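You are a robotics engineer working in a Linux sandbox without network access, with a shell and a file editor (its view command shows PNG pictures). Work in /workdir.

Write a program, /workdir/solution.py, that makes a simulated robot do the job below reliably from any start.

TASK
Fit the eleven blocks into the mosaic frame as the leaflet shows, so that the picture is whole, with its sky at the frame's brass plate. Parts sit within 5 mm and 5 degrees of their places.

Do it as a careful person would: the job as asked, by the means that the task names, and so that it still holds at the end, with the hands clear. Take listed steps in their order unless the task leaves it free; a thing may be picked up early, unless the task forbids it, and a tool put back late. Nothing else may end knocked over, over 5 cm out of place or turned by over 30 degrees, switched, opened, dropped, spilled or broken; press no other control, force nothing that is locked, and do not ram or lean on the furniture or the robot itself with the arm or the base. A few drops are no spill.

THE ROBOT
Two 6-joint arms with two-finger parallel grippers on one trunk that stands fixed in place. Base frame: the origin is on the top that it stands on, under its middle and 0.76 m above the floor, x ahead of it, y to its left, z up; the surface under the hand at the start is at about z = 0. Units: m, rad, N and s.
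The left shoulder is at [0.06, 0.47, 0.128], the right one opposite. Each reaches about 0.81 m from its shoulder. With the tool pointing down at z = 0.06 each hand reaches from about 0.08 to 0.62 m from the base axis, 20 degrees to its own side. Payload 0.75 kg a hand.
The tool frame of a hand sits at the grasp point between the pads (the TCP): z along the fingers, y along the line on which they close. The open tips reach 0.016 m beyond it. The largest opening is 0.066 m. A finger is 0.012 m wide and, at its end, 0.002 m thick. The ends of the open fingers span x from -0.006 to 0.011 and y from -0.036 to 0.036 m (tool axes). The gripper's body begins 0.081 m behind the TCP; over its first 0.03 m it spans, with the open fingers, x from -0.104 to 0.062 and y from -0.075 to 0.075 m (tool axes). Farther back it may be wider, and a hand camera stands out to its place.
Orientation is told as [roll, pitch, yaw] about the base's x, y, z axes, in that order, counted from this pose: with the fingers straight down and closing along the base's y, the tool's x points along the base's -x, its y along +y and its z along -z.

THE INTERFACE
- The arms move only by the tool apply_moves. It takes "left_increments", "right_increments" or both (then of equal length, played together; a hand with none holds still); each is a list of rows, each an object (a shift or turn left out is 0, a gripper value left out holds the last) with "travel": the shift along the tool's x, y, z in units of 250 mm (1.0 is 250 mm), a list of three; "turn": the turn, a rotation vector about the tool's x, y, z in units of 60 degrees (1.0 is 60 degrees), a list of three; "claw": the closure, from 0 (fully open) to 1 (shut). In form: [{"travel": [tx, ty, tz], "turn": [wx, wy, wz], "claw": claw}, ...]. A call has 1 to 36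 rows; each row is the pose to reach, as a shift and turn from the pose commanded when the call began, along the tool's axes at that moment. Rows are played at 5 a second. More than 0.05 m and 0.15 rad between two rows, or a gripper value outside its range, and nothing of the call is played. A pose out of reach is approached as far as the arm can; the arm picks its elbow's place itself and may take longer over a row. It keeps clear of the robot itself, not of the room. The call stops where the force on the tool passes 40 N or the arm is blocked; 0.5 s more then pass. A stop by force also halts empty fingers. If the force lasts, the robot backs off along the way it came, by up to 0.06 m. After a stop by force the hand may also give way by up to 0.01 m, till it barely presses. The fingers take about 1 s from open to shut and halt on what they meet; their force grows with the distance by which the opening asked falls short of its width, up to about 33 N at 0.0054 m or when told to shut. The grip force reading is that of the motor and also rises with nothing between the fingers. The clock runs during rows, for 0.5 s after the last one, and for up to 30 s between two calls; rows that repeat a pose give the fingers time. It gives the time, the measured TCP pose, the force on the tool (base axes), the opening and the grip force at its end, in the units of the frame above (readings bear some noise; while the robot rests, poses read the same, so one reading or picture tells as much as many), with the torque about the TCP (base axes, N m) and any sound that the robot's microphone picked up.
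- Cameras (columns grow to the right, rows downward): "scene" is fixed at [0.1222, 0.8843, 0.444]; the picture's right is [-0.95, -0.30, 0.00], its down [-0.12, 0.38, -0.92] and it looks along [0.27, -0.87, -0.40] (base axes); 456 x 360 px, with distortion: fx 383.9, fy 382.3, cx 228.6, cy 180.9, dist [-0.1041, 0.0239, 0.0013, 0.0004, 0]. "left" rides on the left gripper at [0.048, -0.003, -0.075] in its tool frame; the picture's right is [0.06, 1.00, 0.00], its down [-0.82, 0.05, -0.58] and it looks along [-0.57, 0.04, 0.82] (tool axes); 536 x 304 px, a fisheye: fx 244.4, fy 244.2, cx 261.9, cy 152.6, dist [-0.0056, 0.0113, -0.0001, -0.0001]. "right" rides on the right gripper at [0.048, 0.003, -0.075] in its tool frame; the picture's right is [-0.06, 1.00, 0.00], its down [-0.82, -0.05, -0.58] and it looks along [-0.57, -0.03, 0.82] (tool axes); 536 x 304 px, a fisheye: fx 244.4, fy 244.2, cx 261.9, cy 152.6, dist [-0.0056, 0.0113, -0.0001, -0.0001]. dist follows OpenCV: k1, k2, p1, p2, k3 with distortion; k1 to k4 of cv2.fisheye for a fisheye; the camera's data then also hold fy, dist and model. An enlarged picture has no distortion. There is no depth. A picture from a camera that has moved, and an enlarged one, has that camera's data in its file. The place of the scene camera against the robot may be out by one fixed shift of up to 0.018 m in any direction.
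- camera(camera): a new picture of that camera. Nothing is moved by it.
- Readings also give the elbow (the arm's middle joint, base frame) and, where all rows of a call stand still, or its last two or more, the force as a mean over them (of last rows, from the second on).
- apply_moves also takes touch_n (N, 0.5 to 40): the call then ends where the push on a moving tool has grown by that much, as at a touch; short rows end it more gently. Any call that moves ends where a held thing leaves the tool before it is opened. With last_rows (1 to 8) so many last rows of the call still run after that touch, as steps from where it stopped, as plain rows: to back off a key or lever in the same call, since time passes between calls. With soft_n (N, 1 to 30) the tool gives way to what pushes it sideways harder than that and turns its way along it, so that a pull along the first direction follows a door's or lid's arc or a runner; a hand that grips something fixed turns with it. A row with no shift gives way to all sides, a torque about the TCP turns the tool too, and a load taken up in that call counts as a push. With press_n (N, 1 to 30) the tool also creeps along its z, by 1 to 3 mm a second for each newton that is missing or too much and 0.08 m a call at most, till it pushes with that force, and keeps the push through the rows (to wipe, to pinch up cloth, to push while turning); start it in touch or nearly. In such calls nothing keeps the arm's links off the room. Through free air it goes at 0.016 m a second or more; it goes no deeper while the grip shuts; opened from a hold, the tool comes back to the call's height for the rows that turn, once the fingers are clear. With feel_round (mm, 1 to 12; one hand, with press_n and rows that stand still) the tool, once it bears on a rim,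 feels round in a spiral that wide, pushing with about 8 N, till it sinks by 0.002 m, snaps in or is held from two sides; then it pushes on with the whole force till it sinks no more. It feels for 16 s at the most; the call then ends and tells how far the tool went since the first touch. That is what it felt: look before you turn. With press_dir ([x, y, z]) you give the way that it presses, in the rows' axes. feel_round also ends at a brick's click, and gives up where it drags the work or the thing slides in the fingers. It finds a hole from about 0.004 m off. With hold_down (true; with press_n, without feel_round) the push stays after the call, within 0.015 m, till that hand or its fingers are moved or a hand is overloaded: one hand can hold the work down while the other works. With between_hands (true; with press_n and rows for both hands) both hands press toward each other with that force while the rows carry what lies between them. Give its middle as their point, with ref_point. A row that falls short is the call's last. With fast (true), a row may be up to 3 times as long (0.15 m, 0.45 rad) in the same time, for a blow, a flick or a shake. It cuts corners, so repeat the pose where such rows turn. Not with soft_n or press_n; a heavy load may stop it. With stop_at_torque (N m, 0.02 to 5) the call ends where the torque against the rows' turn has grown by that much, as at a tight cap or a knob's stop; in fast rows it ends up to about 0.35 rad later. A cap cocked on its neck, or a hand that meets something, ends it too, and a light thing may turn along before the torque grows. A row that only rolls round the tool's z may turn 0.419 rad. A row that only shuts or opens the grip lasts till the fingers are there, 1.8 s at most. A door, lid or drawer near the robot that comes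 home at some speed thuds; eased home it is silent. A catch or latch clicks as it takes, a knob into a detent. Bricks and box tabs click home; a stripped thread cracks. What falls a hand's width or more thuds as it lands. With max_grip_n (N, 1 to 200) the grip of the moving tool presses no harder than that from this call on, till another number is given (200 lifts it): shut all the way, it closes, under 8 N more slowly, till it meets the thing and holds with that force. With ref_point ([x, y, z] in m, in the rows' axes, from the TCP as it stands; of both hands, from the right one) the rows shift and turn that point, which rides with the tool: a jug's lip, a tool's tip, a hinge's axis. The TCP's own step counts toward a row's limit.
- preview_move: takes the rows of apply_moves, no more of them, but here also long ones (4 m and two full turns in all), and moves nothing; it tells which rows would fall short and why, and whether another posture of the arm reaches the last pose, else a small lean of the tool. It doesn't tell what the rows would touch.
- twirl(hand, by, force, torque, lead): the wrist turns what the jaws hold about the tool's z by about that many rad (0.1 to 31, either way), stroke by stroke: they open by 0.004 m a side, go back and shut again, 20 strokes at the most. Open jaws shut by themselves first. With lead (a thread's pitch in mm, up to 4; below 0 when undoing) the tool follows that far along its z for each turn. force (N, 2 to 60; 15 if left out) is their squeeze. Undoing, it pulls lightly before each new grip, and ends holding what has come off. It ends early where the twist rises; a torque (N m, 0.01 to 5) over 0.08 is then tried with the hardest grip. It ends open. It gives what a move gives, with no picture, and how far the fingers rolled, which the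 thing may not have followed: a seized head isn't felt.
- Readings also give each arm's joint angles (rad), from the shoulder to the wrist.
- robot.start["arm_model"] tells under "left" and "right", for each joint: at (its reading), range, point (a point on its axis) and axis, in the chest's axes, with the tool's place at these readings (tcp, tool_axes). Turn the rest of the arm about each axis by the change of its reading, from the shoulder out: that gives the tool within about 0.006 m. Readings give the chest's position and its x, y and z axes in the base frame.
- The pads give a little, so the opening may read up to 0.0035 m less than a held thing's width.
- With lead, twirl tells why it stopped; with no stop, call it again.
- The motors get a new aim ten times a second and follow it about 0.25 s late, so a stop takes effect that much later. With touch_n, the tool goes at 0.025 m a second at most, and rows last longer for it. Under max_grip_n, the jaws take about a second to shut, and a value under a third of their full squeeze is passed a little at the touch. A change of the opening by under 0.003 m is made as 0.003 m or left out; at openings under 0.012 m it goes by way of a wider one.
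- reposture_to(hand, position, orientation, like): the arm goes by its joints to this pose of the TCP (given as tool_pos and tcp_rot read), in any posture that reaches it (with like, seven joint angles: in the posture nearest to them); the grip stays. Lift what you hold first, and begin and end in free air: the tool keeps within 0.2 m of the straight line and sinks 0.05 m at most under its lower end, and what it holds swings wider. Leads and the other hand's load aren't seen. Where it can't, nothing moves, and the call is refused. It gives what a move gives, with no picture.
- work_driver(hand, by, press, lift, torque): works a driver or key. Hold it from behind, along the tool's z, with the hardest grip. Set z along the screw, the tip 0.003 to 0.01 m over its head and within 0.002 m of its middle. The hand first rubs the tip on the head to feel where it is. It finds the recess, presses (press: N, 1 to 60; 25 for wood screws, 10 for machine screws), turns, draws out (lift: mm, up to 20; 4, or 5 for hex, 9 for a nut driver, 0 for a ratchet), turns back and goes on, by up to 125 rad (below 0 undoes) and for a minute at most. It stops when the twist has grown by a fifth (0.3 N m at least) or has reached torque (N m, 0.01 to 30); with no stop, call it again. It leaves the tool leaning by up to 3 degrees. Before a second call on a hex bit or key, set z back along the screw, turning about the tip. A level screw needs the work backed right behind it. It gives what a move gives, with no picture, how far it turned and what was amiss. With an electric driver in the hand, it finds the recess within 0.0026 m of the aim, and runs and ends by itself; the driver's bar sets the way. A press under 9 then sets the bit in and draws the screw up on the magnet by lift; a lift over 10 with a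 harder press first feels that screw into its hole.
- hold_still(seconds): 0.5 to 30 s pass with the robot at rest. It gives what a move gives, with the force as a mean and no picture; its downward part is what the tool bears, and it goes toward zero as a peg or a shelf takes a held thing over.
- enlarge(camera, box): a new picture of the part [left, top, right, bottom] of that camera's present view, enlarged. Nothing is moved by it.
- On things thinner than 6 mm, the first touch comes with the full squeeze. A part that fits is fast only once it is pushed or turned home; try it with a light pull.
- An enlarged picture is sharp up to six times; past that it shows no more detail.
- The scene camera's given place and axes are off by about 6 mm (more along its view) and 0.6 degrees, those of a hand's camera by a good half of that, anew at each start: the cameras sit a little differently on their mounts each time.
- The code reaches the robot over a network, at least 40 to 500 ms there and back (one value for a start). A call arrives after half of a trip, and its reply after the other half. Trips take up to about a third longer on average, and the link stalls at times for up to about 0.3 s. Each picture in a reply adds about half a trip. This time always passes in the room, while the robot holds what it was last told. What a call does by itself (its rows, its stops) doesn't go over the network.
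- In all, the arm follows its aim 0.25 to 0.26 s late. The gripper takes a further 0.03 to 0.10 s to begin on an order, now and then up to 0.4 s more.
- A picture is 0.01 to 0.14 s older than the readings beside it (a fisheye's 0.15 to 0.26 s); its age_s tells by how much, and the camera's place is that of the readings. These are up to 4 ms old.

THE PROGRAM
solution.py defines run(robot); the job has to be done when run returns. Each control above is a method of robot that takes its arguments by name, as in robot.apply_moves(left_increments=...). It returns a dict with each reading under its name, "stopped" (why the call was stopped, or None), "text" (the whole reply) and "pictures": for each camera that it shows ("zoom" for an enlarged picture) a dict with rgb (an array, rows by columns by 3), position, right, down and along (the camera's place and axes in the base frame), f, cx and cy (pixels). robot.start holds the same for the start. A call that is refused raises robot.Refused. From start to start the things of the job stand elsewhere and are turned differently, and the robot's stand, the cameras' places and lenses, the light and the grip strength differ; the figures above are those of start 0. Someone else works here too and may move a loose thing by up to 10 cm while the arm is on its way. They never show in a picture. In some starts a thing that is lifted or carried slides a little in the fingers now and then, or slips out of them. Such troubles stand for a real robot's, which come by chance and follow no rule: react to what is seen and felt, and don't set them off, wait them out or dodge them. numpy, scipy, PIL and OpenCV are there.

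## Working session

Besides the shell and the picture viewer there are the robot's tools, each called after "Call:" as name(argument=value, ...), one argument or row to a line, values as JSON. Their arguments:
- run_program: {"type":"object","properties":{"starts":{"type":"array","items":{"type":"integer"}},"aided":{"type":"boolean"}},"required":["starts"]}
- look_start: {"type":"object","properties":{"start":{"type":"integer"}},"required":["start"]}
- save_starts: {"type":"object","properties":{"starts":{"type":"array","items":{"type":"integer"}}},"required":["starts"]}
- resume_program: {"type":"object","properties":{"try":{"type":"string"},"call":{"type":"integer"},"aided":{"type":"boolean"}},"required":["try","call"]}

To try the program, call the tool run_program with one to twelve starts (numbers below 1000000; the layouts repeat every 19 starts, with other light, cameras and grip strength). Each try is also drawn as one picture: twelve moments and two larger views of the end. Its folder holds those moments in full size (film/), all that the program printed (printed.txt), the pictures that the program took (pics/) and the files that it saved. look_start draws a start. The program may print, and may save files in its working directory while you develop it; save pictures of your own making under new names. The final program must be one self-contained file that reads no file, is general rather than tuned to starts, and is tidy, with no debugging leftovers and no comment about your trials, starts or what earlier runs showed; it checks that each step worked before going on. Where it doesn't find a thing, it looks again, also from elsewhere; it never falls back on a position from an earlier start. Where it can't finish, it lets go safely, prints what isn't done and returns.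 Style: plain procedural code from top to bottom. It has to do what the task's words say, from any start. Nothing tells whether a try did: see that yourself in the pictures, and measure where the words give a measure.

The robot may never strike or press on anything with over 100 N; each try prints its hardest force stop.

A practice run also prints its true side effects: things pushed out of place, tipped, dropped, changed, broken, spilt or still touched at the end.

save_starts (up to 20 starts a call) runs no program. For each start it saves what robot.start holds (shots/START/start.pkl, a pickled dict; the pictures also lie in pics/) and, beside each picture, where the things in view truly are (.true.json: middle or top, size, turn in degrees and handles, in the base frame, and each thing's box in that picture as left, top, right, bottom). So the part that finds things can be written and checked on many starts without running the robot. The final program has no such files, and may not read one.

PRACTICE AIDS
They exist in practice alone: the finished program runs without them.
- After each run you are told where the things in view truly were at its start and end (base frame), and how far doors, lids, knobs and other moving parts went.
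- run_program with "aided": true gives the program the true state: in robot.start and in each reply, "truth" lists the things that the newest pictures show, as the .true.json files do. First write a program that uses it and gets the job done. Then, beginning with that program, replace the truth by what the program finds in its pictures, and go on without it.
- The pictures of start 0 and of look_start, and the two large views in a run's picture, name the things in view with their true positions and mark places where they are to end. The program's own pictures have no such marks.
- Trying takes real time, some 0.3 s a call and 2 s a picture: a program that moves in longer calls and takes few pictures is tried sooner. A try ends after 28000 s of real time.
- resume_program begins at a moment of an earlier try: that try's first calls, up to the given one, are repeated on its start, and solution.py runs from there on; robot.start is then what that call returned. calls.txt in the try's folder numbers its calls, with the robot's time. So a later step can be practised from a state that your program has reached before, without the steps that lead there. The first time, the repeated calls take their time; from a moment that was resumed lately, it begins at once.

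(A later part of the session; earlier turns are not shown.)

```bash
cd /workdir && cat src/d_arm.py
```

```text
# ---------------------------------------------------------------- the arms

DOWN = np.diag([-1.0, 1.0, -1.0])
TIP = np.array([3.7, 0, 16.4]) * MM
WIDEST = 0.066
# The joints are waist, shoulder, elbow, forearm, wrist and roll; all at 0, the arm points straight up.
AXES = (2, 1, 1, 2, 1, 2)
LOWEST = np.array([-1.31, -1.0, 0.42, -1.9, 0.3, -2.99])
HIGHEST = np.array([1.31, 1.35, 2.7, 1.9, 2.15, 2.99])
SCATTER = np.array([0.0015, 0.0025, 0.005, 0.0015, 0.0022, 0.0015])  # of a joint's small steps
JOINT_SETS = np.array(list(np.ndindex(2, 2, 2, 2, 2, 2)))


class Setback(Exception):
    """A step did not work out."""


def read_tool(reply, name):
    return pose(reply[name + "_tool_pos"], Rotation.from_euler("xyz", reply[name + "_tcp_rot"]).as_matrix() @ DOWN)


def read_camera(picture):
    axes = np.array([picture["right"], picture["down"], picture["along"]]).T
    return pose(picture["position"], Rotation.from_matrix(axes).as_matrix())


def new_arm(start, name, side):
    model, tool = start["arm_model"][name], read_tool(start, name)
    shoulder, elbow, wrist = np.array(model["point"])[[1, 3, 5]]
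    upper, fore, hand = np.linalg.norm([elbow - shoulder, wrist - elbow, model["tcp"] - wrist], axis=1)
    mount = inv(tool) @ read_camera(start["pictures"][name])
    arm = SimpleNamespace(name=name, side=side, shoulder=shoulder + start["chest position"], upper=upper, fore=fore,
                          hand=hand, told_mount=mount, mount=mount, offsets=np.zeros(6), fix=np.zeros(6),
                          width=start[name + "_width"], way=np.zeros(6), stuck=np.zeros(6), held=None, hold=None,
                          astray=False)
    arm.joints = arm.command = inverse(arm, tool)
    return arm


def links(arm, joints):
    """The frames of the six joints and of the tool in the base's axes."""
    frames, frame = [], pose(arm.shoulder)
    for angle, axis, length in zip(joints, AXES, (0, arm.upper, 0, arm.fore, 0, arm.hand)):
        frames.append(frame @ pose(turn=angle * np.eye(3)[axis]))
        frame = frames[-1] @ pose([0, 0, length])
    return frames + [frame]


def jacobian_of(arm, joints):
    *frames, tool = links(arm, joints)
    axes = np.array([frame[:3, axis] for frame, axis in zip(frames, AXES)])
    return np.c_[np.cross(axes, [tool[:3, 3] - frame[:3, 3] for frame in frames]), axes].T


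def inverse(arm, tool):
    """The joint angles for a tool pose in the base's axes; out of reach, the elbow is straight."""
    x, y, z = tool[:3, 3] - arm.hand * tool[:3, 2] - arm.shoulder
    bend = (x * x + y * y + z * z - arm.upper ** 2 - arm.fore ** 2) / (2 * arm.upper * arm.fore)
    waist, elbow = np.arctan2(y, x), np.arccos(np.clip(bend, -1, 1))
    shoulder = np.arctan2(np.hypot(x, y), z) - np.arctan2(arm.fore * np.sin(elbow), arm.upper + arm.fore * np.cos(elbow))
    rest = rot([0, -shoulder - elbow, 0]) @ rot([0, 0, -waist]) @ tool[:3, :3]
    return np.array([waist, shoulder, elbow, np.arctan2(rest[1, 2], rest[0, 2]),
                     np.arccos(np.clip(rest[2, 2], -1, 1)), np.arctan2(rest[2, 1], -rest[2, 0])])


def wrapped(angle):
    return (angle + np.pi) % (2 * np.pi) - np.pi


def tool_of(job, arm, joints=None):
    """Where the tool truly is in the room at these joint readings, or now."""
    joints = arm.joints if joints is None else joints
    return nudged(inv(job.room) @ links(arm, joints + arm.offsets)[-1], arm.fix)


def posture(job, arm, tool):
    """The joint readings at which the tool truly has this pose in the room, or None if they are out of bounds."""
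    joints = wrapped(inverse(arm, job.room @ nudged(tool, -arm.fix)) - arm.offsets)
    within = (joints > np.minimum(LOWEST, arm.joints - 0.015)) & (joints < np.maximum(HIGHEST, arm.joints + 0.015))
    return joints if within.all() else None


def margins(joints):
    return np.minimum(joints - LOWEST, HIGHEST - joints)


def parked(arm):
    """The posture in which the hand waits, high up on its own side."""
    return inverse(arm, pose([0.29, 0.39 * arm.side, 0.22], DOWN))


def learn(job, arm, tool, doubt=np.zeros((6, 6))):
    """Take a tool pose that was seen in the room into the Kalman filter of the room's place and the joints' offsets."""
    seen, joints = job.room @ tool, arm.joints + arm.offsets
    slope = np.zeros((6, 18))
    slope[:, :6] = -np.eye(6)
    slope[:3, 3:6] = -np.cross(np.eye(3), seen[:3, 3] - job.room[:3, 3]).T
    first = 6 + 6 * job.arms.index(arm)
    slope[:, first:first + 6] = jacobian_of(arm, joints)
    job.doubt[:6, :6] += np.diag([0.0001, 0.0001, 0, 0, 0, 0.0003]) ** 2  # the board may slide
    noise = doubt + np.diag([0.0012] * 3 + [0.006] * 3) ** 2
    gain = job.doubt @ slope.T @ np.linalg.inv(slope @ job.doubt @ slope.T + noise)
    steps = (gain @ gap(links(arm, joints)[-1], seen)).reshape(3, 6)
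    job.doubt = job.doubt - gain @ slope @ job.doubt
    job.room = nudged(job.room, steps[0])
    for each, step in zip(job.arms, steps[1:]):
        each.offsets, each.fix = each.offsets + step, np.zeros(6)
    arm.fix = gap(tool_of(job, arm), tool)


def lag(arm, joints, way):
    """How far weight and friction leave each joint from its command when it last turned the given way."""
    radius = arm.upper * np.sin(joints[1]) + arm.fore * np.sin(joints[1] + joints[2])
    return (np.array([0, 0.037 * radius, 0.008, 0, 0, 0])
            - way * np.array([0.0027, 0.028 * radius, 0.007, 0.0027, 0.003, 0.0025]))


def note(job, reply):
    for arm in job.arms:
        arm.joints, arm.width = inverse(arm, read_tool(reply, arm.name)), reply[arm.name + "_width"]
    job.reply = reply  #D


def play(job, arm, commands, opening=None):
    """Send joint commands as rows, adding rows where they lie too far apart."""
    dense = [arm.command]
    for command in commands:
        step = np.abs(gap(links(arm, dense[-1])[-1], links(arm, command)[-1]))
        count = int(max(np.linalg.norm(step[:3]) / 0.047, np.linalg.norm(step[3:]) / 0.143)) + 1
        dense += list(np.linspace(dense[-1], command, count + 1)[1:])
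    claw = {} if opening is None else {"claw": float(np.clip(1 - opening / WIDEST, 0, 1))}
    for first in range(1, len(dense), 20):
        back = inv(links(arm, arm.command)[-1])
        rows = [back @ links(arm, command)[-1] for command in dense[first:first + 20]]
        rows = [dict(claw, travel=(row[:3, 3] / 0.25).tolist(), turn=(rotvec(row) * 3 / np.pi).tolist()) for row in rows]
        reply = job.robot.apply_moves(**{arm.name + "_increments": rows})
        note(job, reply)
        arm.command = dense[first:first + 20][-1]
        job.log.append(dict(tag="move", t=reply["t"], hand=arm.name, command=arm.command, joints=arm.joints, way=arm.way, tool=tool_of(job, arm), force=reply[arm.name + "_wrist_force"], width=arm.width, stopped=reply["stopped"], text=reply["text"] if reply["stopped"] or "sound" in reply["text"] or "hear" in reply["text"] else "")); job.calls += 1  #D
        if reply["stopped"] or "out of reach" in reply["text"]:
            arm.way, arm.astray = np.zeros(6), True
            arm.command = arm.joints - (0 if reply["stopped"] else lag(arm, arm.joints, arm.way))
            raise Setback("the %s arm was stopped: %s" % (arm.name, reply["stopped"] or "out of reach"))


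def follow(job, arm, postures, opening=None, rest=2):
    """Go through joint readings, commanding each beyond the joints' friction."""
    commands, last, arm.stuck = [], arm.joints, np.zeros(6)
    for joints in postures:
        arm.way = np.where(np.abs(joints - last) > 0.0005, np.sign(joints - last), arm.way)
        commands.append(joints - lag(arm, joints, arm.way))
        last = joints
    play(job, arm, commands + commands[-1:] * rest, opening)


def inch(job, arm, tool, point, leeway):
    """One small step toward a pose, exact to about leeway for a point on the tool; tells whether one was of use.

    Every joint that turns adds its scatter, so only those turn that do more good
    than that. The others are commanded to the middle of their friction, where they stick.
    """
    leeway = np.array([leeway, leeway, 0.0013, 0.018, 0.018, leeway / 0.05])
    before, now = arm.joints, job.room @ tool_of(job, arm)
    error = gap(now @ pose(point), job.room @ tool @ pose(point)) / leeway
    slope = jacobian_of(arm, before + arm.offsets)
    slope[:3] += np.cross(slope[3:].T, now[:3, :3] @ point).T
    slopes = slope / leeway[:, None] * JOINT_SETS[:, None]
    steps = np.linalg.pinv(slopes) @ error * JOINT_SETS
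    left = ((error - (slopes @ steps[..., None])[..., 0]) ** 2).sum(1)
    step = steps[np.argmin(left + ((slopes ** 2).sum(1) * (SCATTER ** 2 / 2 + (0.06 * steps) ** 2)).sum(1))]
    say(job, "      inch", mm(error * leeway), "step", mm(step), mm(arm.stuck * (arm.stuck * step > 0)))  #D
    if step.any():
        arm.way = np.where(step, np.sign(step), np.sign(arm.way) * [0, 0.5, 0, 0, 0, 0])
        more = arm.stuck * (arm.stuck * step > 0)
        play(job, arm, [before + step + more - lag(arm, before, arm.way)] * 2)
        arm.stuck = np.clip(more + 0.002 * np.sign(step), -0.005, 0.005) * (step * (arm.joints - before) < step ** 2 / 4)
    return step.any()


def raised(arm, tool, height):
    """The pose from which the shoulder alone lowers the tool by this height onto the given one."""
    step = jacobian_of(arm, arm.joints)[:, 1]
    return nudged(tool, step * height / step[2])


def miss(job, arm, tool, point):
    """How far a point on the tool is from its place at this pose: sideways, counting yaw too, and upward."""
    height = carry(tool_of(job, arm), point)[2] - carry(tool, point)[2]
    off = gap(raised(arm, tool, height) @ pose(point), tool_of(job, arm) @ pose(point))
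    return np.linalg.norm(off[[0, 1, 5]] * [1, 1, 0.04]), height


def settle(job, arm, tool, point, leeway, steps=4):
    for _ in range(steps):
        sideways, height = miss(job, arm, tool, point)
        if (sideways < leeway and abs(height) < 0.0015) or not inch(job, arm, tool, point, leeway / 1.4):
            break


def sink(job, arm, tool, point, leeway, depth):
    """Go down through a pose to this depth below it in gentle steps, lining up first; tells whether it got there."""
    stalls = 0
    for _ in range(12):
        height = miss(job, arm, tool, point)[1]
        if height < 0.0012 - depth or stalls == 2:
            break
        if height > -0.0015 and not stalls:
            settle(job, arm, raised(arm, tool, height), point, leeway, 3)
            height = miss(job, arm, tool, point)[1]
        inch(job, arm, raised(arm, tool, min(max(height - 0.0045, -depth), height - 0.003)), point, 0.0008)
        stalls = stalls + 1 if miss(job, arm, tool, point)[1] > height - 0.0012 else 0
    return miss(job, arm, tool, point)[1] < 0.002 - depth


def set_fingers(job, arm, opening):
    play(job, arm, [arm.command] * 2, opening)


def reposture(job, arm, joints):
    """Go to a posture by the robot's own way, which also sets the command exactly."""
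    tool = links(arm, joints)[-1]
    angles = Rotation.from_matrix(tool[:3, :3] @ DOWN).as_euler("xyz")
    note(job, job.robot.reposture_to(hand=arm.name, position=tool[:3, 3].tolist(), orientation=angles.tolist()))
    arm.command, arm.astray = joints, False
    job.calls += 1  #D


# ---------------------------------------------------------------- keeping clear

# Boxes as x, y and z ranges in millimetres: the workplace in the room's axes, the robot in the base's.
FURNITURE = ((146, 450, -450, -70, 0, 260),  # drying box
             (102, 150, -345, -327, 65, 190),  # its handle
             (125, 150, -425, -385, 60, 100),  # its knob
             (90, 250, -612, -450, 0, 60),  # its cord
             (40, 250, -612, -565, 0, 200),  # its plug
             (-900, 900, -900, -612, 0, 900),  # wall
             (132, 300, -30, 390, 0, 50), (150, 300, -30, 390, 0, 130), (179, 300, -30, 390, 0, 290),  # leaflet
             (38, 102, 418, 482, 0, 60),  # cup
             (25, 260, 482, 620, 0, 60))  # bowl
GROUND = ((-900, 900, -900, 900, -100, 0), (-120, 120, -400, 400, -100, 9))
ROBOT = ((-100, 60, -60, 60, 0, 800), (-40, 145, 385, 555, 0, 30), (-40, 145, -555, -385, 0, 30),
         (-10, 125, 405, 535, 0, 160), (-10, 125, -535, -405, 0, 160))
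# In the mosaic's axes: floor, rims and the plate's knob.
FRAME = ((-125, 125, -111, 111, 0, 21), (-112.5, -98.5, -98.5, 98.5, 0, 31), (98.5, 112.5, -98.5, 98.5, 0, 31),
         (-112.5, 112.5, -98.5, -84.5, 0, 31), (-112.5, 112.5, 84.5, 98.5, 0, 31), (-5, 5, 87, 97, 0, 36))
# In the tool's axes: rail, bracket, camera and motor.
BODY = ((-26, 26, -76, 76, -105, -72), (-113, -25, -23, 23, -145, -100), (26, 63, -13, 13, -95, -65),
        (-35, 40, -42, 42, -215, -105))


def boxes(ranges, frame=np.eye(4)):
    """Solids, one to a row: the pose that leads into the box's own axes, and its half sizes."""
    ranges = np.reshape(ranges, (-1, 3, 2)) * MM
    return np.array([np.r_[inv(frame @ pose(r.mean(1)))[:3].ravel(), (r[:, 1] - r[:, 0]) / 2] for r in ranges])


def block_boxes(key, place):
    half = (CELL / 2 - INSET) / MM
    return boxes([(x - half, x + half, y - half, y + half, -THICK / MM, 0) for x, y in CELLS[key] / MM], place)


def shell(ranges, step):
    """Points on a box's surface."""
    ranges = np.reshape(ranges, (3, 2))
    axes = [np.linspace(low, high, int((high - low) / step) + 2) for low, high in ranges]
    points = np.stack(np.meshgrid(*axes), -1).reshape(-1, 3)
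    return points[(points[..., None] == ranges).any((1, 2))] * MM


def finger_points(opening):
    depths = (-70, -50, -30, -15, -4, 3, 8, 12, 16.4)
    profile = [np.interp(depths, (-50, -30, 16.4), sizes) for sizes in
               ((-24, -18, -1.3), (27, 19, 8.7), (4, 3, 0), (28, 22, 2))]
    points = np.array([(x, y, z) for z, x0, x1, y0, y1 in zip(depths, *profile)
                       for x in (x0, (x0 + x1) / 2, x1) for y in (y0, y1)]) * MM + [0, opening / 2, 0]
    return np.vstack([points, points * [1, -1, 1]])


def block_points(key):
    points = np.vstack([outline(key), walk(outline(key), 0.009)[0], CELLS[key]])
    return np.vstack([at_height(points, 0), at_height(points, -THICK)])


BODY_POINTS = np.vstack([shell(ranges, 18) for ranges in BODY])


def distances(points, solids):
    """Each point's distance from the nearest solid; below 0 inside it."""
    frames = solids[:, :12].reshape(-1, 3, 4)
    beyond = np.abs(frames[:, :, :3] @ points.T + frames[:, :, 3:]) - solids[:, 12:, None]
    return (np.linalg.norm(np.maximum(beyond, 0), axis=1) + np.minimum(beyond.max(1), 0)).min(0)


def distance(points, solids):
    return distances(points, solids).min(initial=1)


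def scenery(job, blocks):
    """The solids to keep well away from, and the low ones that the fingers work among."""
    return SimpleNamespace(
        tall=np.vstack([boxes(FURNITURE), boxes(ROBOT, inv(job.room))]),
        low=np.vstack([boxes(GROUND), boxes(FRAME, job.mosaic)] + [block_boxes(*item) for item in blocks.items()]))


def room_for(job, arm, scene, joints, extra):
    """How much room is to spare at a posture: for the arm and hand, and for the extra points on the tool."""
    frames = [inv(job.room) @ frame for frame in links(arm, joints + arm.offsets)]
    limbs = np.vstack([carry(frames[1], [[-0.05, 0, 0.22], [-0.06, 0, 0.29]]),
                       carry(frames[2], at_height(np.zeros((7, 2)), np.linspace(0, arm.fore, 7)))])
    tool = tool_of(job, arm, joints)
    body, extra = carry(tool, BODY_POINTS), carry(tool, extra)
    return (min(distance(limbs, scene.tall) - 0.05, distance(body, scene.tall) - 0.008,
                distance(body[body[:, 2] < 0.1], scene.low) - 0.008),
            min(distance(extra, scene.tall) - 0.002, distance(extra[extra[:, 2] < 0.1], scene.low)))


def line(job, arm, tools, step=0.035):
    """Postures along straight lines through tool poses, swinging about the vertical the way the roll joint can."""
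    ends = [posture(job, arm, tool) for tool in tools]
    if any(end is None for end in ends):
        return None
    postures = ends[:1]
    for start, end, change in zip(tools, tools[1:], np.diff(ends, axis=0)):
        swing = change[0] - change[5] + wrapped(yaw_of(end @ inv(start)) - change[0] + change[5])
        rest = gap(nudged(start, np.array([0, 0, 0, 0, 0, swing])), end)
        count = int(max(np.linalg.norm(rest[:3]) / step, (abs(swing) + np.linalg.norm(rest[3:])) / 0.125)) + 1
        for part in np.arange(1, count + 1) / count:
            turn = rot([0, 0, (part - 1) * swing]) @ rot(part * rest[3:]) @ rot([0, 0, swing]) @ start[:3, :3]
            postures.append(posture(job, arm, pose(start[:3, 3] + part * rest[:3], turn)))
            if postures[-1] is None or np.abs(postures[-1] - postures[-2]).max() > 0.5:
                return None
    return postures[1:]


def route(job, arm, scene, start, goal, extra):
    """Postures along the shortest of some simple ways that is clear, or None."""
    def via(tool, height, drawn_in, upright):
        x, y, z = carry(tool, [0, 0, -max(height - tool[2, 3], 0) / max(-tool[2, 2], 0.5)])
        turn = rot([0, 0, yaw_of(tool @ pose(turn=DOWN))]) @ DOWN if upright else tool[:3, :3]
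        return pose([-0.06, np.clip(y, -0.27, 0.3), z] if drawn_in else [x, y, z], turn)

    def clear(postures):
        return postures and all((room_for(job, arm, scene, joints, extra) >= needed).all() for joints in postures)

    ends = [posture(job, arm, tool) for tool in (start, goal)]
    if ends[0] is None or ends[1] is None:
        return None
    needed = np.minimum(np.min([room_for(job, arm, scene, joints, extra) for joints in ends], 0) - 0.002, 0.012)
    ways = [[start, goal]]
    for height in (0.09, 0.115, 0.16):
        for first, second, upright in np.ndindex(2, 2, 2):
            leaving = [via(start, height, *how) for how in ((0, 0), (first, 0), (first, upright))]
            arriving = [via(goal, height, *how) for how in ((second, upright), (second, 0), (0, 0))]
            ways.append([start, *leaving, *arriving, goal])
    for way in ways:
        way = [way[0]] + [tool for last, tool in zip(way, way[1:]) if np.abs(tool - last).max() > 1e-6]
        postures = line(job, arm, way if len(way) > 1 else way * 2)
        if clear(postures):
            return postures
    postures = [joints for a, b in ((ends[0], parked(arm)), (parked(arm), ends[1]))
                for joints in np.linspace(a, b, int(np.abs(b - a).max() / 0.06) + 2)[1:]]
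    return postures if clear(postures) else None


def load_of(key, hold, opening):
    """Points on the fingers and on the block between them, in the tool's axes."""
    fingers = finger_points(opening)
    return fingers if key is None else np.vstack([fingers, carry(hold, block_points(key))])


def go(job, arm, goal, opening=None):
    """Take the tool to a pose along a clear way."""
    load = load_of(arm.held, arm.hold, max(arm.width, opening or 0))
    postures = route(job, arm, scenery(job, job.blocks), tool_of(job, arm), goal, load)
    if postures is None:
        raise Setback("no clear way for the %s arm" % arm.name)
    follow(job, arm, postures, opening, 3)


def straight(job, arm, goal, step=0.012, opening=None, rest=2):
    postures = line(job, arm, [tool_of(job, arm), goal], step)
    if postures is None:
        raise Setback("out of the %s arm's reach" % arm.name)
    follow(job, arm, postures, opening, rest)


def back_off(job, arm):
    """Lift the hand clear of what it works among, and put its command right after a stop."""
    tool, scene = tool_of(job, arm), scenery(job, {})
    if tool[2, 3] < 0.08:
        goals = [shifted(tool, shift) for shift in ([0, 0, 0.03], -0.03 * tool[:3, 2], [-0.02, 0, 0.025])]
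        postures = [posture(job, arm, goal) for goal in goals]
        rooms = [-1 if joints is None else min(room_for(job, arm, scene, joints, TIP[None])[0], 0) for joints in postures]
        if max(rooms) > -1:
            follow(job, arm, np.linspace(arm.joints, postures[np.argmax(rooms)], 4)[1:])
        else:
            follow(job, arm, [arm.joints - [0, 0.06, 0, 0, 0, 0]])
    if arm.astray:
        reposture(job, arm, arm.command)
```

```bash
cd /workdir && cat src/e_look.py src/f_plan.py
```

```text
# ---------------------------------------------------------------- looking

SURE, LIKELY, POSSIBLE = 0.7, 0.6, 0.5
SEATED_SLACK = np.array([0.001, 0.001, 0.0002, 0.003, 0.003, 0.02])
LEVEL_SLACK = np.array([0.005, 0.005, 0.005, 0.004, 0.004, 0.1])
HELD_SLACK = np.array([0.003, 0.003, 0.003, 0.02, 0.02, 0.03])


def take_view(job, arm):
    """An enlarged picture from the hand, without the fingers and what lies outside the camera's own picture."""
    lens = job.robot.start["pictures"][arm.name]
    rows = len(lens["rgb"])
    box = [int(lens["cx"] - 165), 0, int(lens["cx"] + 165), rows]
    picture = job.robot.enlarge(camera=arm.name, box=box)["pictures"]["zoom"]
    arm.joints = inverse(arm, read_camera(picture) @ inv(arm.told_mount))
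    view = new_view(picture, tool_of(job, arm) @ arm.mount)
    hide_fingers(view, arm.mount, arm.width)
    v, u = (np.indices(view.hidden.shape) - view.centre[::-1, None, None]) / view.f
    slant = np.hypot(u, v) + 1e-9
    view.hidden[np.abs(lens["cy"] + lens["f"] * np.arctan(slant) * v / slant - rows / 2) > rows / 2] = 1
    job.calls += 1; view.entry = dict(tag="view", call=job.calls, hand=arm.name, picture=picture, camera=view.camera, mount=arm.mount, width=arm.width, joints=arm.joints, offsets=arm.offsets, room=job.room, held=arm.held, hold=arm.hold, blocks=dict(job.blocks), seated=list(job.seated), truth=job.truth(), found={}); job.log.append(view.entry)  #D
    return view


def viewpoint(target, angles, back):
    return pose(target, Rotation.from_euler("xyz", angles).as_matrix() @ DOWN) @ pose([0, 0, -back])


def covers_of(job, key):
    return {other: job.blocks[other] for other in job.blocks if other != key}


def sight_frame(job, arm, view, reaches=(0.004, 0.012)):
    """Find the camera's place from the frame and the blocks in it, and theirs in turn; tells whether it could."""
    covers = {key: job.blocks[key] for key in job.blocks if key not in job.seated}
    if arm.held:
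        covers[arm.held] = tool_of(job, arm) @ arm.hold
    places = dict({key: levelled(job.blocks[key], SEAT_Z) for key in job.seated}, frame=job.mosaic)
    slacks = dict({key: SEATED_SLACK for key in job.seated}, frame=FIXED)
    results = []
    for reach in reaches:
        pixels = reach * view.f / (1.2 * (view.camera[2, 3] - SEAT_Z))
        results.append(fit(view, places, slacks, np.r_[np.geomspace(max(pixels, 6), 3, 6), 2.5],
                           reach * np.array([0.7, 0.7, 0.7, 3, 3, 3]), covers=covers))
        if results[-1].agreement > SURE:
            break
    result = max(results, key=lambda each: each.agreement)
    say(job, "   frame", *["%.2f" % r.agreement for r in results], round(result.support["frame"][BORDER], 2), round(result.share["frame"], 2), mm(np.diag(result.doubt) ** 0.5), "moved", mm(gap(tool_of(job, arm), result.camera @ inv(arm.mount)))); view.entry["frame_fit"] = result  #D
    if result.agreement < POSSIBLE:
        return False
    view.camera = result.camera
    learn(job, arm, result.camera @ inv(arm.mount), result.doubt)
    for key in list(job.seated):
        if result.share[key] > 0.25 and result.support[key][PRINT] > POSSIBLE:
            job.blocks[key] = result.places[key]
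        elif result.share[key] > 0.6 and max(result.support[key]) < 0.2:
            say(job, "SETBACK", "(%s is gone)" % key)  #D
            forget(job, key)
    return True


def park(job, arm):
    if np.abs(arm.joints - parked(arm)).max() > 0.1:
        go(job, arm, tool_of(job, arm, parked(arm)), None if arm.held else WIDEST)


def make_way(job, arm):
    park(job, job.arms[1 - job.arms.index(arm)])


def look_at(job, arm, target, back):
    """A view of a spot from as nearly above as the arm can get, or None."""
    make_way(job, arm)
    scene, load = scenery(job, job.blocks), finger_points(WIDEST)
    leans = sorted(np.mgrid[-2:3, -2:3].reshape(2, -1).T * 0.22, key=np.linalg.norm)
    for roll, pitch in leans:
        goal = viewpoint(target, [roll, pitch, 0], back)
        joints = posture(job, arm, goal)
        if (joints is not None and (margins(joints) > [0.015, 0.1, 0.18, 0.3, 0.1, 0.1]).all()
                and min(room_for(job, arm, scene, joints, load)) > 0.015):
            go(job, arm, goal, WIDEST)
            return take_view(job, arm)
    return None


def seek_frame(job, arm):
    """Look for the frame from one spot after another, and the first time for the camera's place on the hand."""
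    for x, y in ((-0.07, 0), (-0.12, 0), (-0.07, 0.12), (-0.07, -0.12), (0, 0), (-0.17, 0.1 * arm.side), (-0.05, 0)):
        view = look_at(job, arm, [x, y, FLOOR_Z], 0.2)
        if view is None:
            continue
        mount = find_mount(view, arm.mount, arm.width) if arm.mount is arm.told_mount else None
        if mount is not None:
            say(job, "mount", arm.name, mm(gap(arm.mount, mount)))  #D
            view.camera, arm.mount = tool_of(job, arm) @ mount, mount
            hide_fingers(view, mount, arm.width)
        frame = find_frame(view, np.array([x + 0.07, y, RIM_Z]), 0.25)
        if frame is not None and arm.mount is not arm.told_mount:
            return frame
    raise Setback("the %s camera did not find the frame and its own fingers" % arm.name)


def calibrate(job, arm):
    """Find the frame, and from views of it the errors of the arm's joints."""
    frame = seek_frame(job, arm)
    job.mosaic = pose(turn=[0, 0, np.round(yaw_of(frame) / (np.pi / 2)) * np.pi / 2])
    learn(job, arm, job.mosaic @ inv(frame) @ tool_of(job, arm), np.diag([0.002] * 3 + [0.007] * 3) ** 2)
    seen = 0
    for x, y, roll, yaw in ((-0.06, 0.05, 0, -1.5), (-0.05, 0, -0.45, 0.9), (0.02, 0.17, 0.2, -1.7)):
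        goal = viewpoint([x, y * arm.side, FLOOR_Z], [roll * arm.side, 0, yaw * arm.side], 0.11)
        if route(job, arm, scenery(job, job.blocks), tool_of(job, arm), goal, finger_points(WIDEST)):
            go(job, arm, goal)
            seen += sight_frame(job, arm, take_view(job, arm), (0.012, 0.025))
    say(job, "calibrated", arm.name, seen, mm(arm.offsets), mm(gap(np.eye(4), job.room)))  #D
    return seen > 0


def trace_frame(job):
    """Look for the frame anew and, if it has been moved, note its new place and that of the blocks in it."""
    frame = levelled(seek_frame(job, next(arm for arm in job.arms if not arm.held)), 0)
    if np.linalg.norm(gap(job.mosaic, frame) * [1, 1, 0, 0, 0, 0.1]) > 0.008:
        say(job, "SETBACK", "(frame moved)", mm(gap(job.mosaic, frame)))  #D
        for key in job.seated:
            job.blocks[key] = frame @ inv(job.mosaic) @ job.blocks[key]
        job.mosaic = frame


def prefer_level(view, key, found, starts, covers):
    """Glare can feign a tilt: gives a level place and its score in stead of those found, if it is nearly as good."""
    level = max((track_block(view, key, levelled(start), LEVEL_SLACK, 0.003, covers) for start in starts),
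                key=lambda each: each[1])
    return level if level[1] > found[1] - 0.035 else found


def search(job, keys, near=None):
    """Look over the table, from the given place outward, till these blocks are found; tells whether they are."""
    spots = [(x, y, 0.21) for y in (-0.3, 0.3) for x in (-0.07, 0.05)] + [(-0.19, -0.3, 0.21), (0.14, -0.27, 0.28)]
    spots += [(x, y, 0.21) for y in (0.3, -0.1, 0.1, -0.42, 0.42) for x in (-0.2, -0.11, -0.01, 0.08)]
    if near is not None:
        spots = [(near[0] + x, near[1], 0.2) for x in (-0.02, -0.11, 0.06)] + sorted(
            spots, key=lambda spot: np.hypot(spot[0] - near[0], spot[1] - near[1]))
    scores = {key: 0 for key in keys if key not in job.blocks}
    for count, (x, y, back) in enumerate(spots):
        wanted = [key for key in scores if scores[key] < (SURE if count < 5 and near is None else LIKELY)]
        if not wanted:
            break
        arm = job.arms[int(carry(job.room, [x, y, 0])[1] < 0)]
        view = look_at(job, arm, [x, y, 0.03], back)
        for key in wanted if view else ():
            for level in (0.028,) if near is None else (0.028, 0.055):
                place, score = find_block(view, key, np.array([x + 0.04, y, level]), 0.22)
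                if score > max(scores[key], LIKELY):
                    job.blocks[key], scores[key] = prefer_level(view, key, (place, score), [place], {})[0], score
                    say(job, "found", key, round(score, 2), "off", job.off(key, job.blocks[key])); view.entry["found"][key] = job.blocks[key]  #D
                if scores[key] > SURE:
                    break
    return all(key in job.blocks for key in keys)


def locate(job, view, key, reach):
    """A block's place near the one noted, and its score."""
    before, covers = job.blocks[key], covers_of(job, key)
    found = track_block(view, key, before, reach=reach, covers=covers)
    if found[1] < SURE:
        found = max(found, find_block(view, key, before[:3, 3], 0.12), key=lambda each: each[1])
    return prefer_level(view, key, found, [found[0], before], covers)


def sight_block(job, arm, key, reach):
    """Look at a block near the hand and note where it and those beside it are now; tells how far it seems moved."""
    view, before = take_view(job, arm), job.blocks[key]
    if np.abs(carry(inv(job.mosaic), before[:3, 3])[:2]).max() < 0.11:
        sight_frame(job, arm, view)
    place, score = locate(job, view, key, reach)
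    say(job, "  sight", key, round(score, 2), "moved", mm(gap(before, place)), "off", job.off(key, place)); view.entry["found"][key] = place  #D
    if score < POSSIBLE:
        forget(job, key)
        raise Setback("the %s block is not where it was" % NAMES[key])
    job.blocks[key] = place
    for other, was in covers_of(job, key).items():
        if other not in job.seated and np.linalg.norm(gap(was, place)[:3]) < 0.13:
            now, score = track_block(view, other, was, reach=max(reach, 0.006), covers=covers_of(job, other))
            if score > SURE:
                job.blocks[other] = now
                view.entry["found"][other] = now  #D
    return np.abs(gap(before, place)[:3]).max()


def forget(job, key):
    job.lost[key] = job.blocks.pop(key)[:3, 3]
    job.seated = [other for other in job.seated if other != key]


def inspect(job, keys):
    """Look at these blocks in the frame from above, with the hand that is nearer."""
    x, y, _ = np.mean([job.blocks[key][:3, 3] for key in keys], 0)
    arm = job.arms[int(carry(job.room, [x, y, 0])[1] < 0)]
    view = look_at(job, arm, [x / 2 - 0.05, y / 2, SEAT_Z], 0.11)
    job.seated = [key for key in job.seated if key not in keys]
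    if view is None or not sight_frame(job, arm, view, (0.004, 0.012, 0.025)):
        trace_frame(job)
        raise Setback("the frame is not where it was")
    for key in keys:
        job.blocks[key], score = locate(job, view, key, 0.005)
        say(job, "  inspect", key, round(score, 2), "off", job.off(key, job.blocks[key])); view.entry["found"][key] = job.blocks[key]  #D
        if score < POSSIBLE:
            forget(job, key)


def sight_load(job, arm):
    """Look at the held block and note how it sits between the fingers now; gives the view."""
    key, view, tool = arm.held, take_view(job, arm), tool_of(job, arm)
    place, score = track_block(view, key, tool @ arm.hold, HELD_SLACK, 0.003)
    if score < SURE:
        place, score = max([(place, score)] + [
            track_block(view, key, tool @ pose(TIP, [0, pitch, 0]) @ pose([0, 0, 0.003] - TIP) @ arm.hold, reach=0.008)
            for pitch in (0, -0.2, 0.2, -0.45, 0.45)], key=lambda found: found[1])
    say(job, "   load", key, round(score, 2), "width", arm.width, "slid", mm(gap(arm.hold, inv(tool) @ place)), "off", job.off(key, place)); view.entry["found"][key] = place  #D
    if score < POSSIBLE or arm.width < 0.02:
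        raise Setback("the %s block is not seen in the hand" % NAMES[key])
    arm.hold = inv(tool) @ place
    return view
# ---------------------------------------------------------------- choosing a grip

DEPTH = 8.5 * MM
PLAY = 6 * MM  # how far the fingers open to let go
HOVER = 0.036
TILTED = 0.25


def spans(spots, x):
    """The stretches of cells that the line at x crosses, as their middles and lengths."""
    ys = np.sort(spots[np.abs(spots[:, 0] - x) < CELL / 2, 1])
    runs = np.split(ys, np.nonzero(np.diff(ys) > 1.5 * CELL)[0] + 1)
    return {(round(run.mean(), 5), len(run)) for run in runs if len(run)}


def grips(key):
    """Ways to hold the block by two opposite sides, with the tool's pose in the block's axes."""
    result = []
    for quarter in range(4):
        turn = rot([0, 0, quarter * np.pi / 2])
        spots = CELLS[key] @ turn[:2, :2]
        for x in np.arange(spots[:, 0].min() - 0.007, spots[:, 0].max() + 0.008, 0.007):
            for y, count in sorted(spans(spots, x - 0.006) & spans(spots, x + 0.006)):
                for pitch in np.radians([0, -15, 15, -28, 28, -40, 38]) if count < 3 else ():
                    width, lever = count * CELL - 2 * INSET, abs(x - spots[:, 0].mean())
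                    tip = pose(turn @ [x, y, 0.004 * abs(pitch) - DEPTH], turn @ rot([0, pitch, 0]) @ DOWN)
                    cost = 20 * lever + 8 * abs(y - spots[:, 1].mean()) + (3.5 if pitch < 0 else 2.5) * pitch ** 2
                    result.append(SimpleNamespace(tool=tip @ pose(-TIP), width=width, cost=cost,
                                                  opening=min(width + 0.015, WIDEST)))
    return result


def strain(job, arm, scene, tools, extra, least):
    """A cost for passing through these poses that grows near joint limits and obstacles; infinite if impossible."""
    postures = [posture(job, arm, tool) for tool in tools]
    if any(joints is None for joints in postures) or np.ptp(postures, axis=0).max() > 1:
        return np.inf
    cost = 0
    for joints in postures:
        body, fingers = room_for(job, arm, scene, joints, extra)
        if body < 0 or fingers < least:
            return np.inf
        margin = margins(joints)
        cost = max(cost, 60 * max(0.012 - body, 0) + 150 * max(3 * least - fingers, 0)
                   + 3 * max(0.35 - margin[2], 0) + 8 * max(0.1 - margin.min(), 0))
    return cost


def pick_cost(job, arm, scene, place, grip, least=0.0017):
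    tool = place @ grip.tool
    tools = [tool @ pose([0, 0, -back]) for back in (0, 0.02, 0.05)] + [shifted(tool, [0, 0, 0.025])]
    return strain(job, arm, scene, tools, finger_points(grip.opening), least)


def seat_cost(job, arm, scene, key, grip):
    """Fingers that must stop on a neighbour's top and let the block fall the last bit cost extra."""
    tool = job.mosaic @ home(key) @ grip.tool
    for rise in (0, 0.003, DEPTH + 0.003):
        tools = [shifted(tool, [0, 0, z]) for z in (rise, HOVER)]
        cost = strain(job, arm, scene, tools, finger_points(grip.width + PLAY + 0.003), 0.0003)
        if cost < np.inf:
            break
    return cost + 100 * rise


def can_seat(job, arm):
    """Whether the hand can bring its block home as it holds it now."""
    tool = job.mosaic @ home(arm.held) @ inv(arm.hold)
    postures = [posture(job, arm, shifted(tool, [0, 0, z])) for z in (0.005, HOVER)]
    return all(joints is not None and room_for(job, arm, scenery(job, job.blocks), joints, TIP[None])[0] > -0.004
               for joints in postures)


def stages(job, key, scene, ends):
    """Free, level places on the board and on the table, those nearest to the given ones first."""
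    places, corners = [], block_points(key)
    corners = corners[corners[:, 2] == 0]
    for x, y, yaw in np.mgrid[-0.24:0.07:0.03, -0.36:0.37:0.06, 0:6.28:np.pi / 6].reshape(3, -1).T:
        place = pose([x, y, THICK + BOARD_Z * (x > -0.12)], [0, 0, yaw])
        top = carry(place, corners)
        if (x < -0.12 or top[:, 0].min() > -0.12) and distance(top, np.vstack([scene.low, scene.tall])) > 0.0195:
            places.append(place)
    return sorted(places, key=lambda place: sum(np.linalg.norm(gap(end, place) * [1, 1, 1, 0, 0, 0.04]) for end in ends))


def can_carry(job, arm, scene, key, grip, goal):
    """Whether clear ways lead to the block and from there to over the goal."""
    tool = job.blocks[key] @ grip.tool
    return bool(route(job, arm, scenery(job, job.blocks), tool_of(job, arm), tool @ pose([0, 0, -0.05]),
                      finger_points(WIDEST))
                and route(job, arm, scene, shifted(tool, [0, 0, 0.025]), shifted(goal @ grip.tool, [0, 0, HOVER]),
                          load_of(key, inv(grip.tool), grip.width)))


def best_of_each_kind(options):
    """Of the possible options, the cheapest for each arm and each attitude of the hand, cheapest first."""
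    kinds = {}
    for cost, arm, grip in sorted(options, key=lambda option: option[0]):
        if cost < np.inf:
            kinds.setdefault((arm.name, *grip.tool[:3, :3].round(2).ravel()), (cost, arm, grip))
    return list(kinds.values())


def cheapest(job, scene, place, options):
    """The option that costs least when the block is to be gripped at this place as well."""
    best = (np.inf, None, None)
    for cost, arm, grip in options:
        if cost < best[0]:
            best = min(best, (cost + pick_cost(job, arm, scene, place, grip), arm, grip), key=lambda option: option[0])
    return best


def plan(job, key):
    """The arm, the grip and, if the block must be put down and taken anew on its way, the place for that."""
    place, everything, rest = job.blocks[key], scenery(job, job.blocks), scenery(job, covers_of(job, key))
    takes, seats, plans = [], [], []
    for grip in grips(key):
        for arm in job.arms:
            failures = sum(other == key and np.abs(tool - grip.tool).max() < 0.1 for other, tool in job.tried)
            taking = grip.cost + pick_cost(job, arm, everything, place, grip) + 0.6 * failures
            seating = seat_cost(job, arm, rest, key, grip)
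            takes.append((taking, arm, grip))
            seats.append((grip.cost + seating, arm, grip))
            plans.append((taking + seating, arm, grip, None))
    takes, seats = best_of_each_kind(takes), best_of_each_kind(seats)
    plans = [option for option in plans if option[0] < np.inf]
    if takes and seats and all(option[0] > takes[0][0] + seats[0][0] + 1.5 for option in plans):
        staged = []
        for stage in stages(job, key, rest, [place, job.mosaic @ home(key)]):
            there = scenery(job, dict(job.blocks, **{key: stage}))
            onward = cheapest(job, there, stage, seats)[0]
            cost, arm, grip = cheapest(job, there, stage, takes if onward < np.inf else [])
            staged += [(cost + onward + 1.5, arm, grip, stage)] if arm else []
            if len(staged) > 30:
                break
        plans += staged
    for cost, arm, grip, stage in sorted(plans, key=lambda option: round(option[0], 1))[:25]:
        if can_carry(job, arm, rest, key, grip, job.mosaic @ home(key) if stage is None else stage):
            say(job, "plan", key, arm.name, "cost", round(cost, 2), "at", mm(carry(grip.tool, TIP)), "width", round(grip.width, 3), "yaw", round(np.degrees(yaw_of(grip.tool @ pose(turn=DOWN)))), "pitch", round(np.degrees(np.arcsin(grip.tool[2, 0]))), "stage", None if stage is None else mm(gap(np.eye(4), stage)))  #D
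            return arm, grip, stage
    return None


# ---------------------------------------------------------------- choosing a stroke

def stroke(job, key, spots, shift):
    """How the closed fingertips can lie on one of these spots of the block's top and draw it along, or None.

    Only the pads hold by friction, so the hand leans only about the line on which the fingers close.
    """
    place, scene, fingers, options = job.blocks[key], scenery(job, covers_of(job, key)), finger_points(0), []
    beginning = shift * min(1, 0.02 / np.linalg.norm(shift))
    for lean, toward in [(sign * lean, toward) for lean in (0, 12, 20, 28, 34, 40, 45, 50, 55) for sign in (1, -1)
                         for toward in range(0, 360, 10) if lean or sign > 0]:
        turn = Rotation.from_euler("yz", [lean, toward], degrees=True).as_matrix() @ DOWN
        contact = TIP - [0.005 * np.sign(np.round(turn[:, 0] @ place[:3, 2], 1)), 0, 0]
        top_in_view = turn @ [0.32, 0, -0.95] @ place[:3, 2] > 0.45
        for rank, spot in enumerate(spots if top_in_view else ()):
            tool = pose(carry(place, [*spot, 0]), turn) @ pose(-contact)
            tools = [tool, tool @ pose([0, 0, -0.05]), shifted(tool, [0, 0, 0.01]), shifted(tool, beginning)]
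            for arm in job.arms:
                cost = abs(lean) / 40 + 0.1 * rank
                if all(cost < option[0] + 0.3 for option in options):
                    cost += strain(job, arm, scene, tools, fingers, -0.0012)
                    if cost < np.inf and posture(job, arm, shifted(tool, [0, 0, -0.012])) is not None:
                        options.append((cost, arm, tool, spot))
    for cost, arm, tool, spot in sorted(options, key=lambda option: option[0]):
        if route(job, arm, scenery(job, job.blocks), tool_of(job, arm), tool @ pose([0, 0, -0.05]), finger_points(WIDEST)):
            say(job, "stroke", key, arm.name, "cost", round(cost, 2), "spot", mm(spot), "shift", mm(shift), "axis", tool[:3, 2].round(2), "x", tool[:3, 0].round(2))  #D
            return SimpleNamespace(arm=arm, tool=tool, spot=np.r_[spot, 0], shift=shift)
    return None


def middle_spots(key):
    """Spots well inside the block's top, the nearest to its middle first."""
    spots = np.array([(a + b) / 2 for i, a in enumerate(CELLS[key]) for b in CELLS[key][i:]
                      if np.linalg.norm(a - b) < 1.1 * CELL])
    return spots[np.argsort(np.linalg.norm(spots - CELLS[key].mean(0), axis=1))]


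def can_grip(job, key, place, others, most):
    """Whether the block can be gripped at this place, among these others, at a cost under most."""
    scene = scenery(job, dict(others, **{key: place}))
    return any(pick_cost(job, arm, scene, place, grip) < most
               for grip in sorted(grips(key), key=lambda grip: grip.cost) for arm in job.arms)


def way_out(job, key):
    """A stroke along the shortest free way that takes the block to where it can be gripped, or None."""
    place = job.blocks[key]
    rim = carry(levelled(place), at_height(walk(outline(key), 0.005)[0], -0.012))
    inward = np.arctan2(-place[1, 3] / 4, -0.04 - place[0, 3])
    for others in (covers_of(job, key), {other: job.blocks[other] for other in job.seated}):
        scene = scenery(job, others)
        solids = np.vstack([scene.low, scene.tall])
        least = min(distance(rim, solids), 0.002) - 0.001
        for length in (0.035, 0.055, 0.08, 0.11):
            for angle in inward + 0.4 * np.array([0, 1, -1, 2, -2, 3, -3, 4, -4, 6, -6, 8]):
                way = np.array([np.cos(angle), np.sin(angle), 0])
                if all(distance(rim + part * way, solids) > least for part in np.linspace(0, length, 11)):
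                    goal = resting(job, key, levelled(shifted(place, length * way), place[2, 3] + 0.006))
                    if can_grip(job, key, goal, others, 0.6):
                        # A tilted block is only drawn till it lies flat: the tip slides on it and would roll it over.
                        shift = gap(place, goal)[:3] * (min(0.042 / length, 1) if tilt_of(place) > TILTED else 1)
                        spots = middle_spots(key)[:5]
                        return stroke(job, key, [*spots - 0.004 * way @ place[:3, :2], *spots], shift)
    return None


def resting(job, key, place):
    """The place lowered till the block meets something."""
    points, solids = block_points(key), scenery(job, covers_of(job, key)).low
    drop = next((z for z in np.arange(0, 0.3, MM) if distance(carry(place, points) - [0, 0, z], solids) < -0.0015), 0)
    return shifted(place, [0, 0, -max(drop - 0.002, 0)])
```

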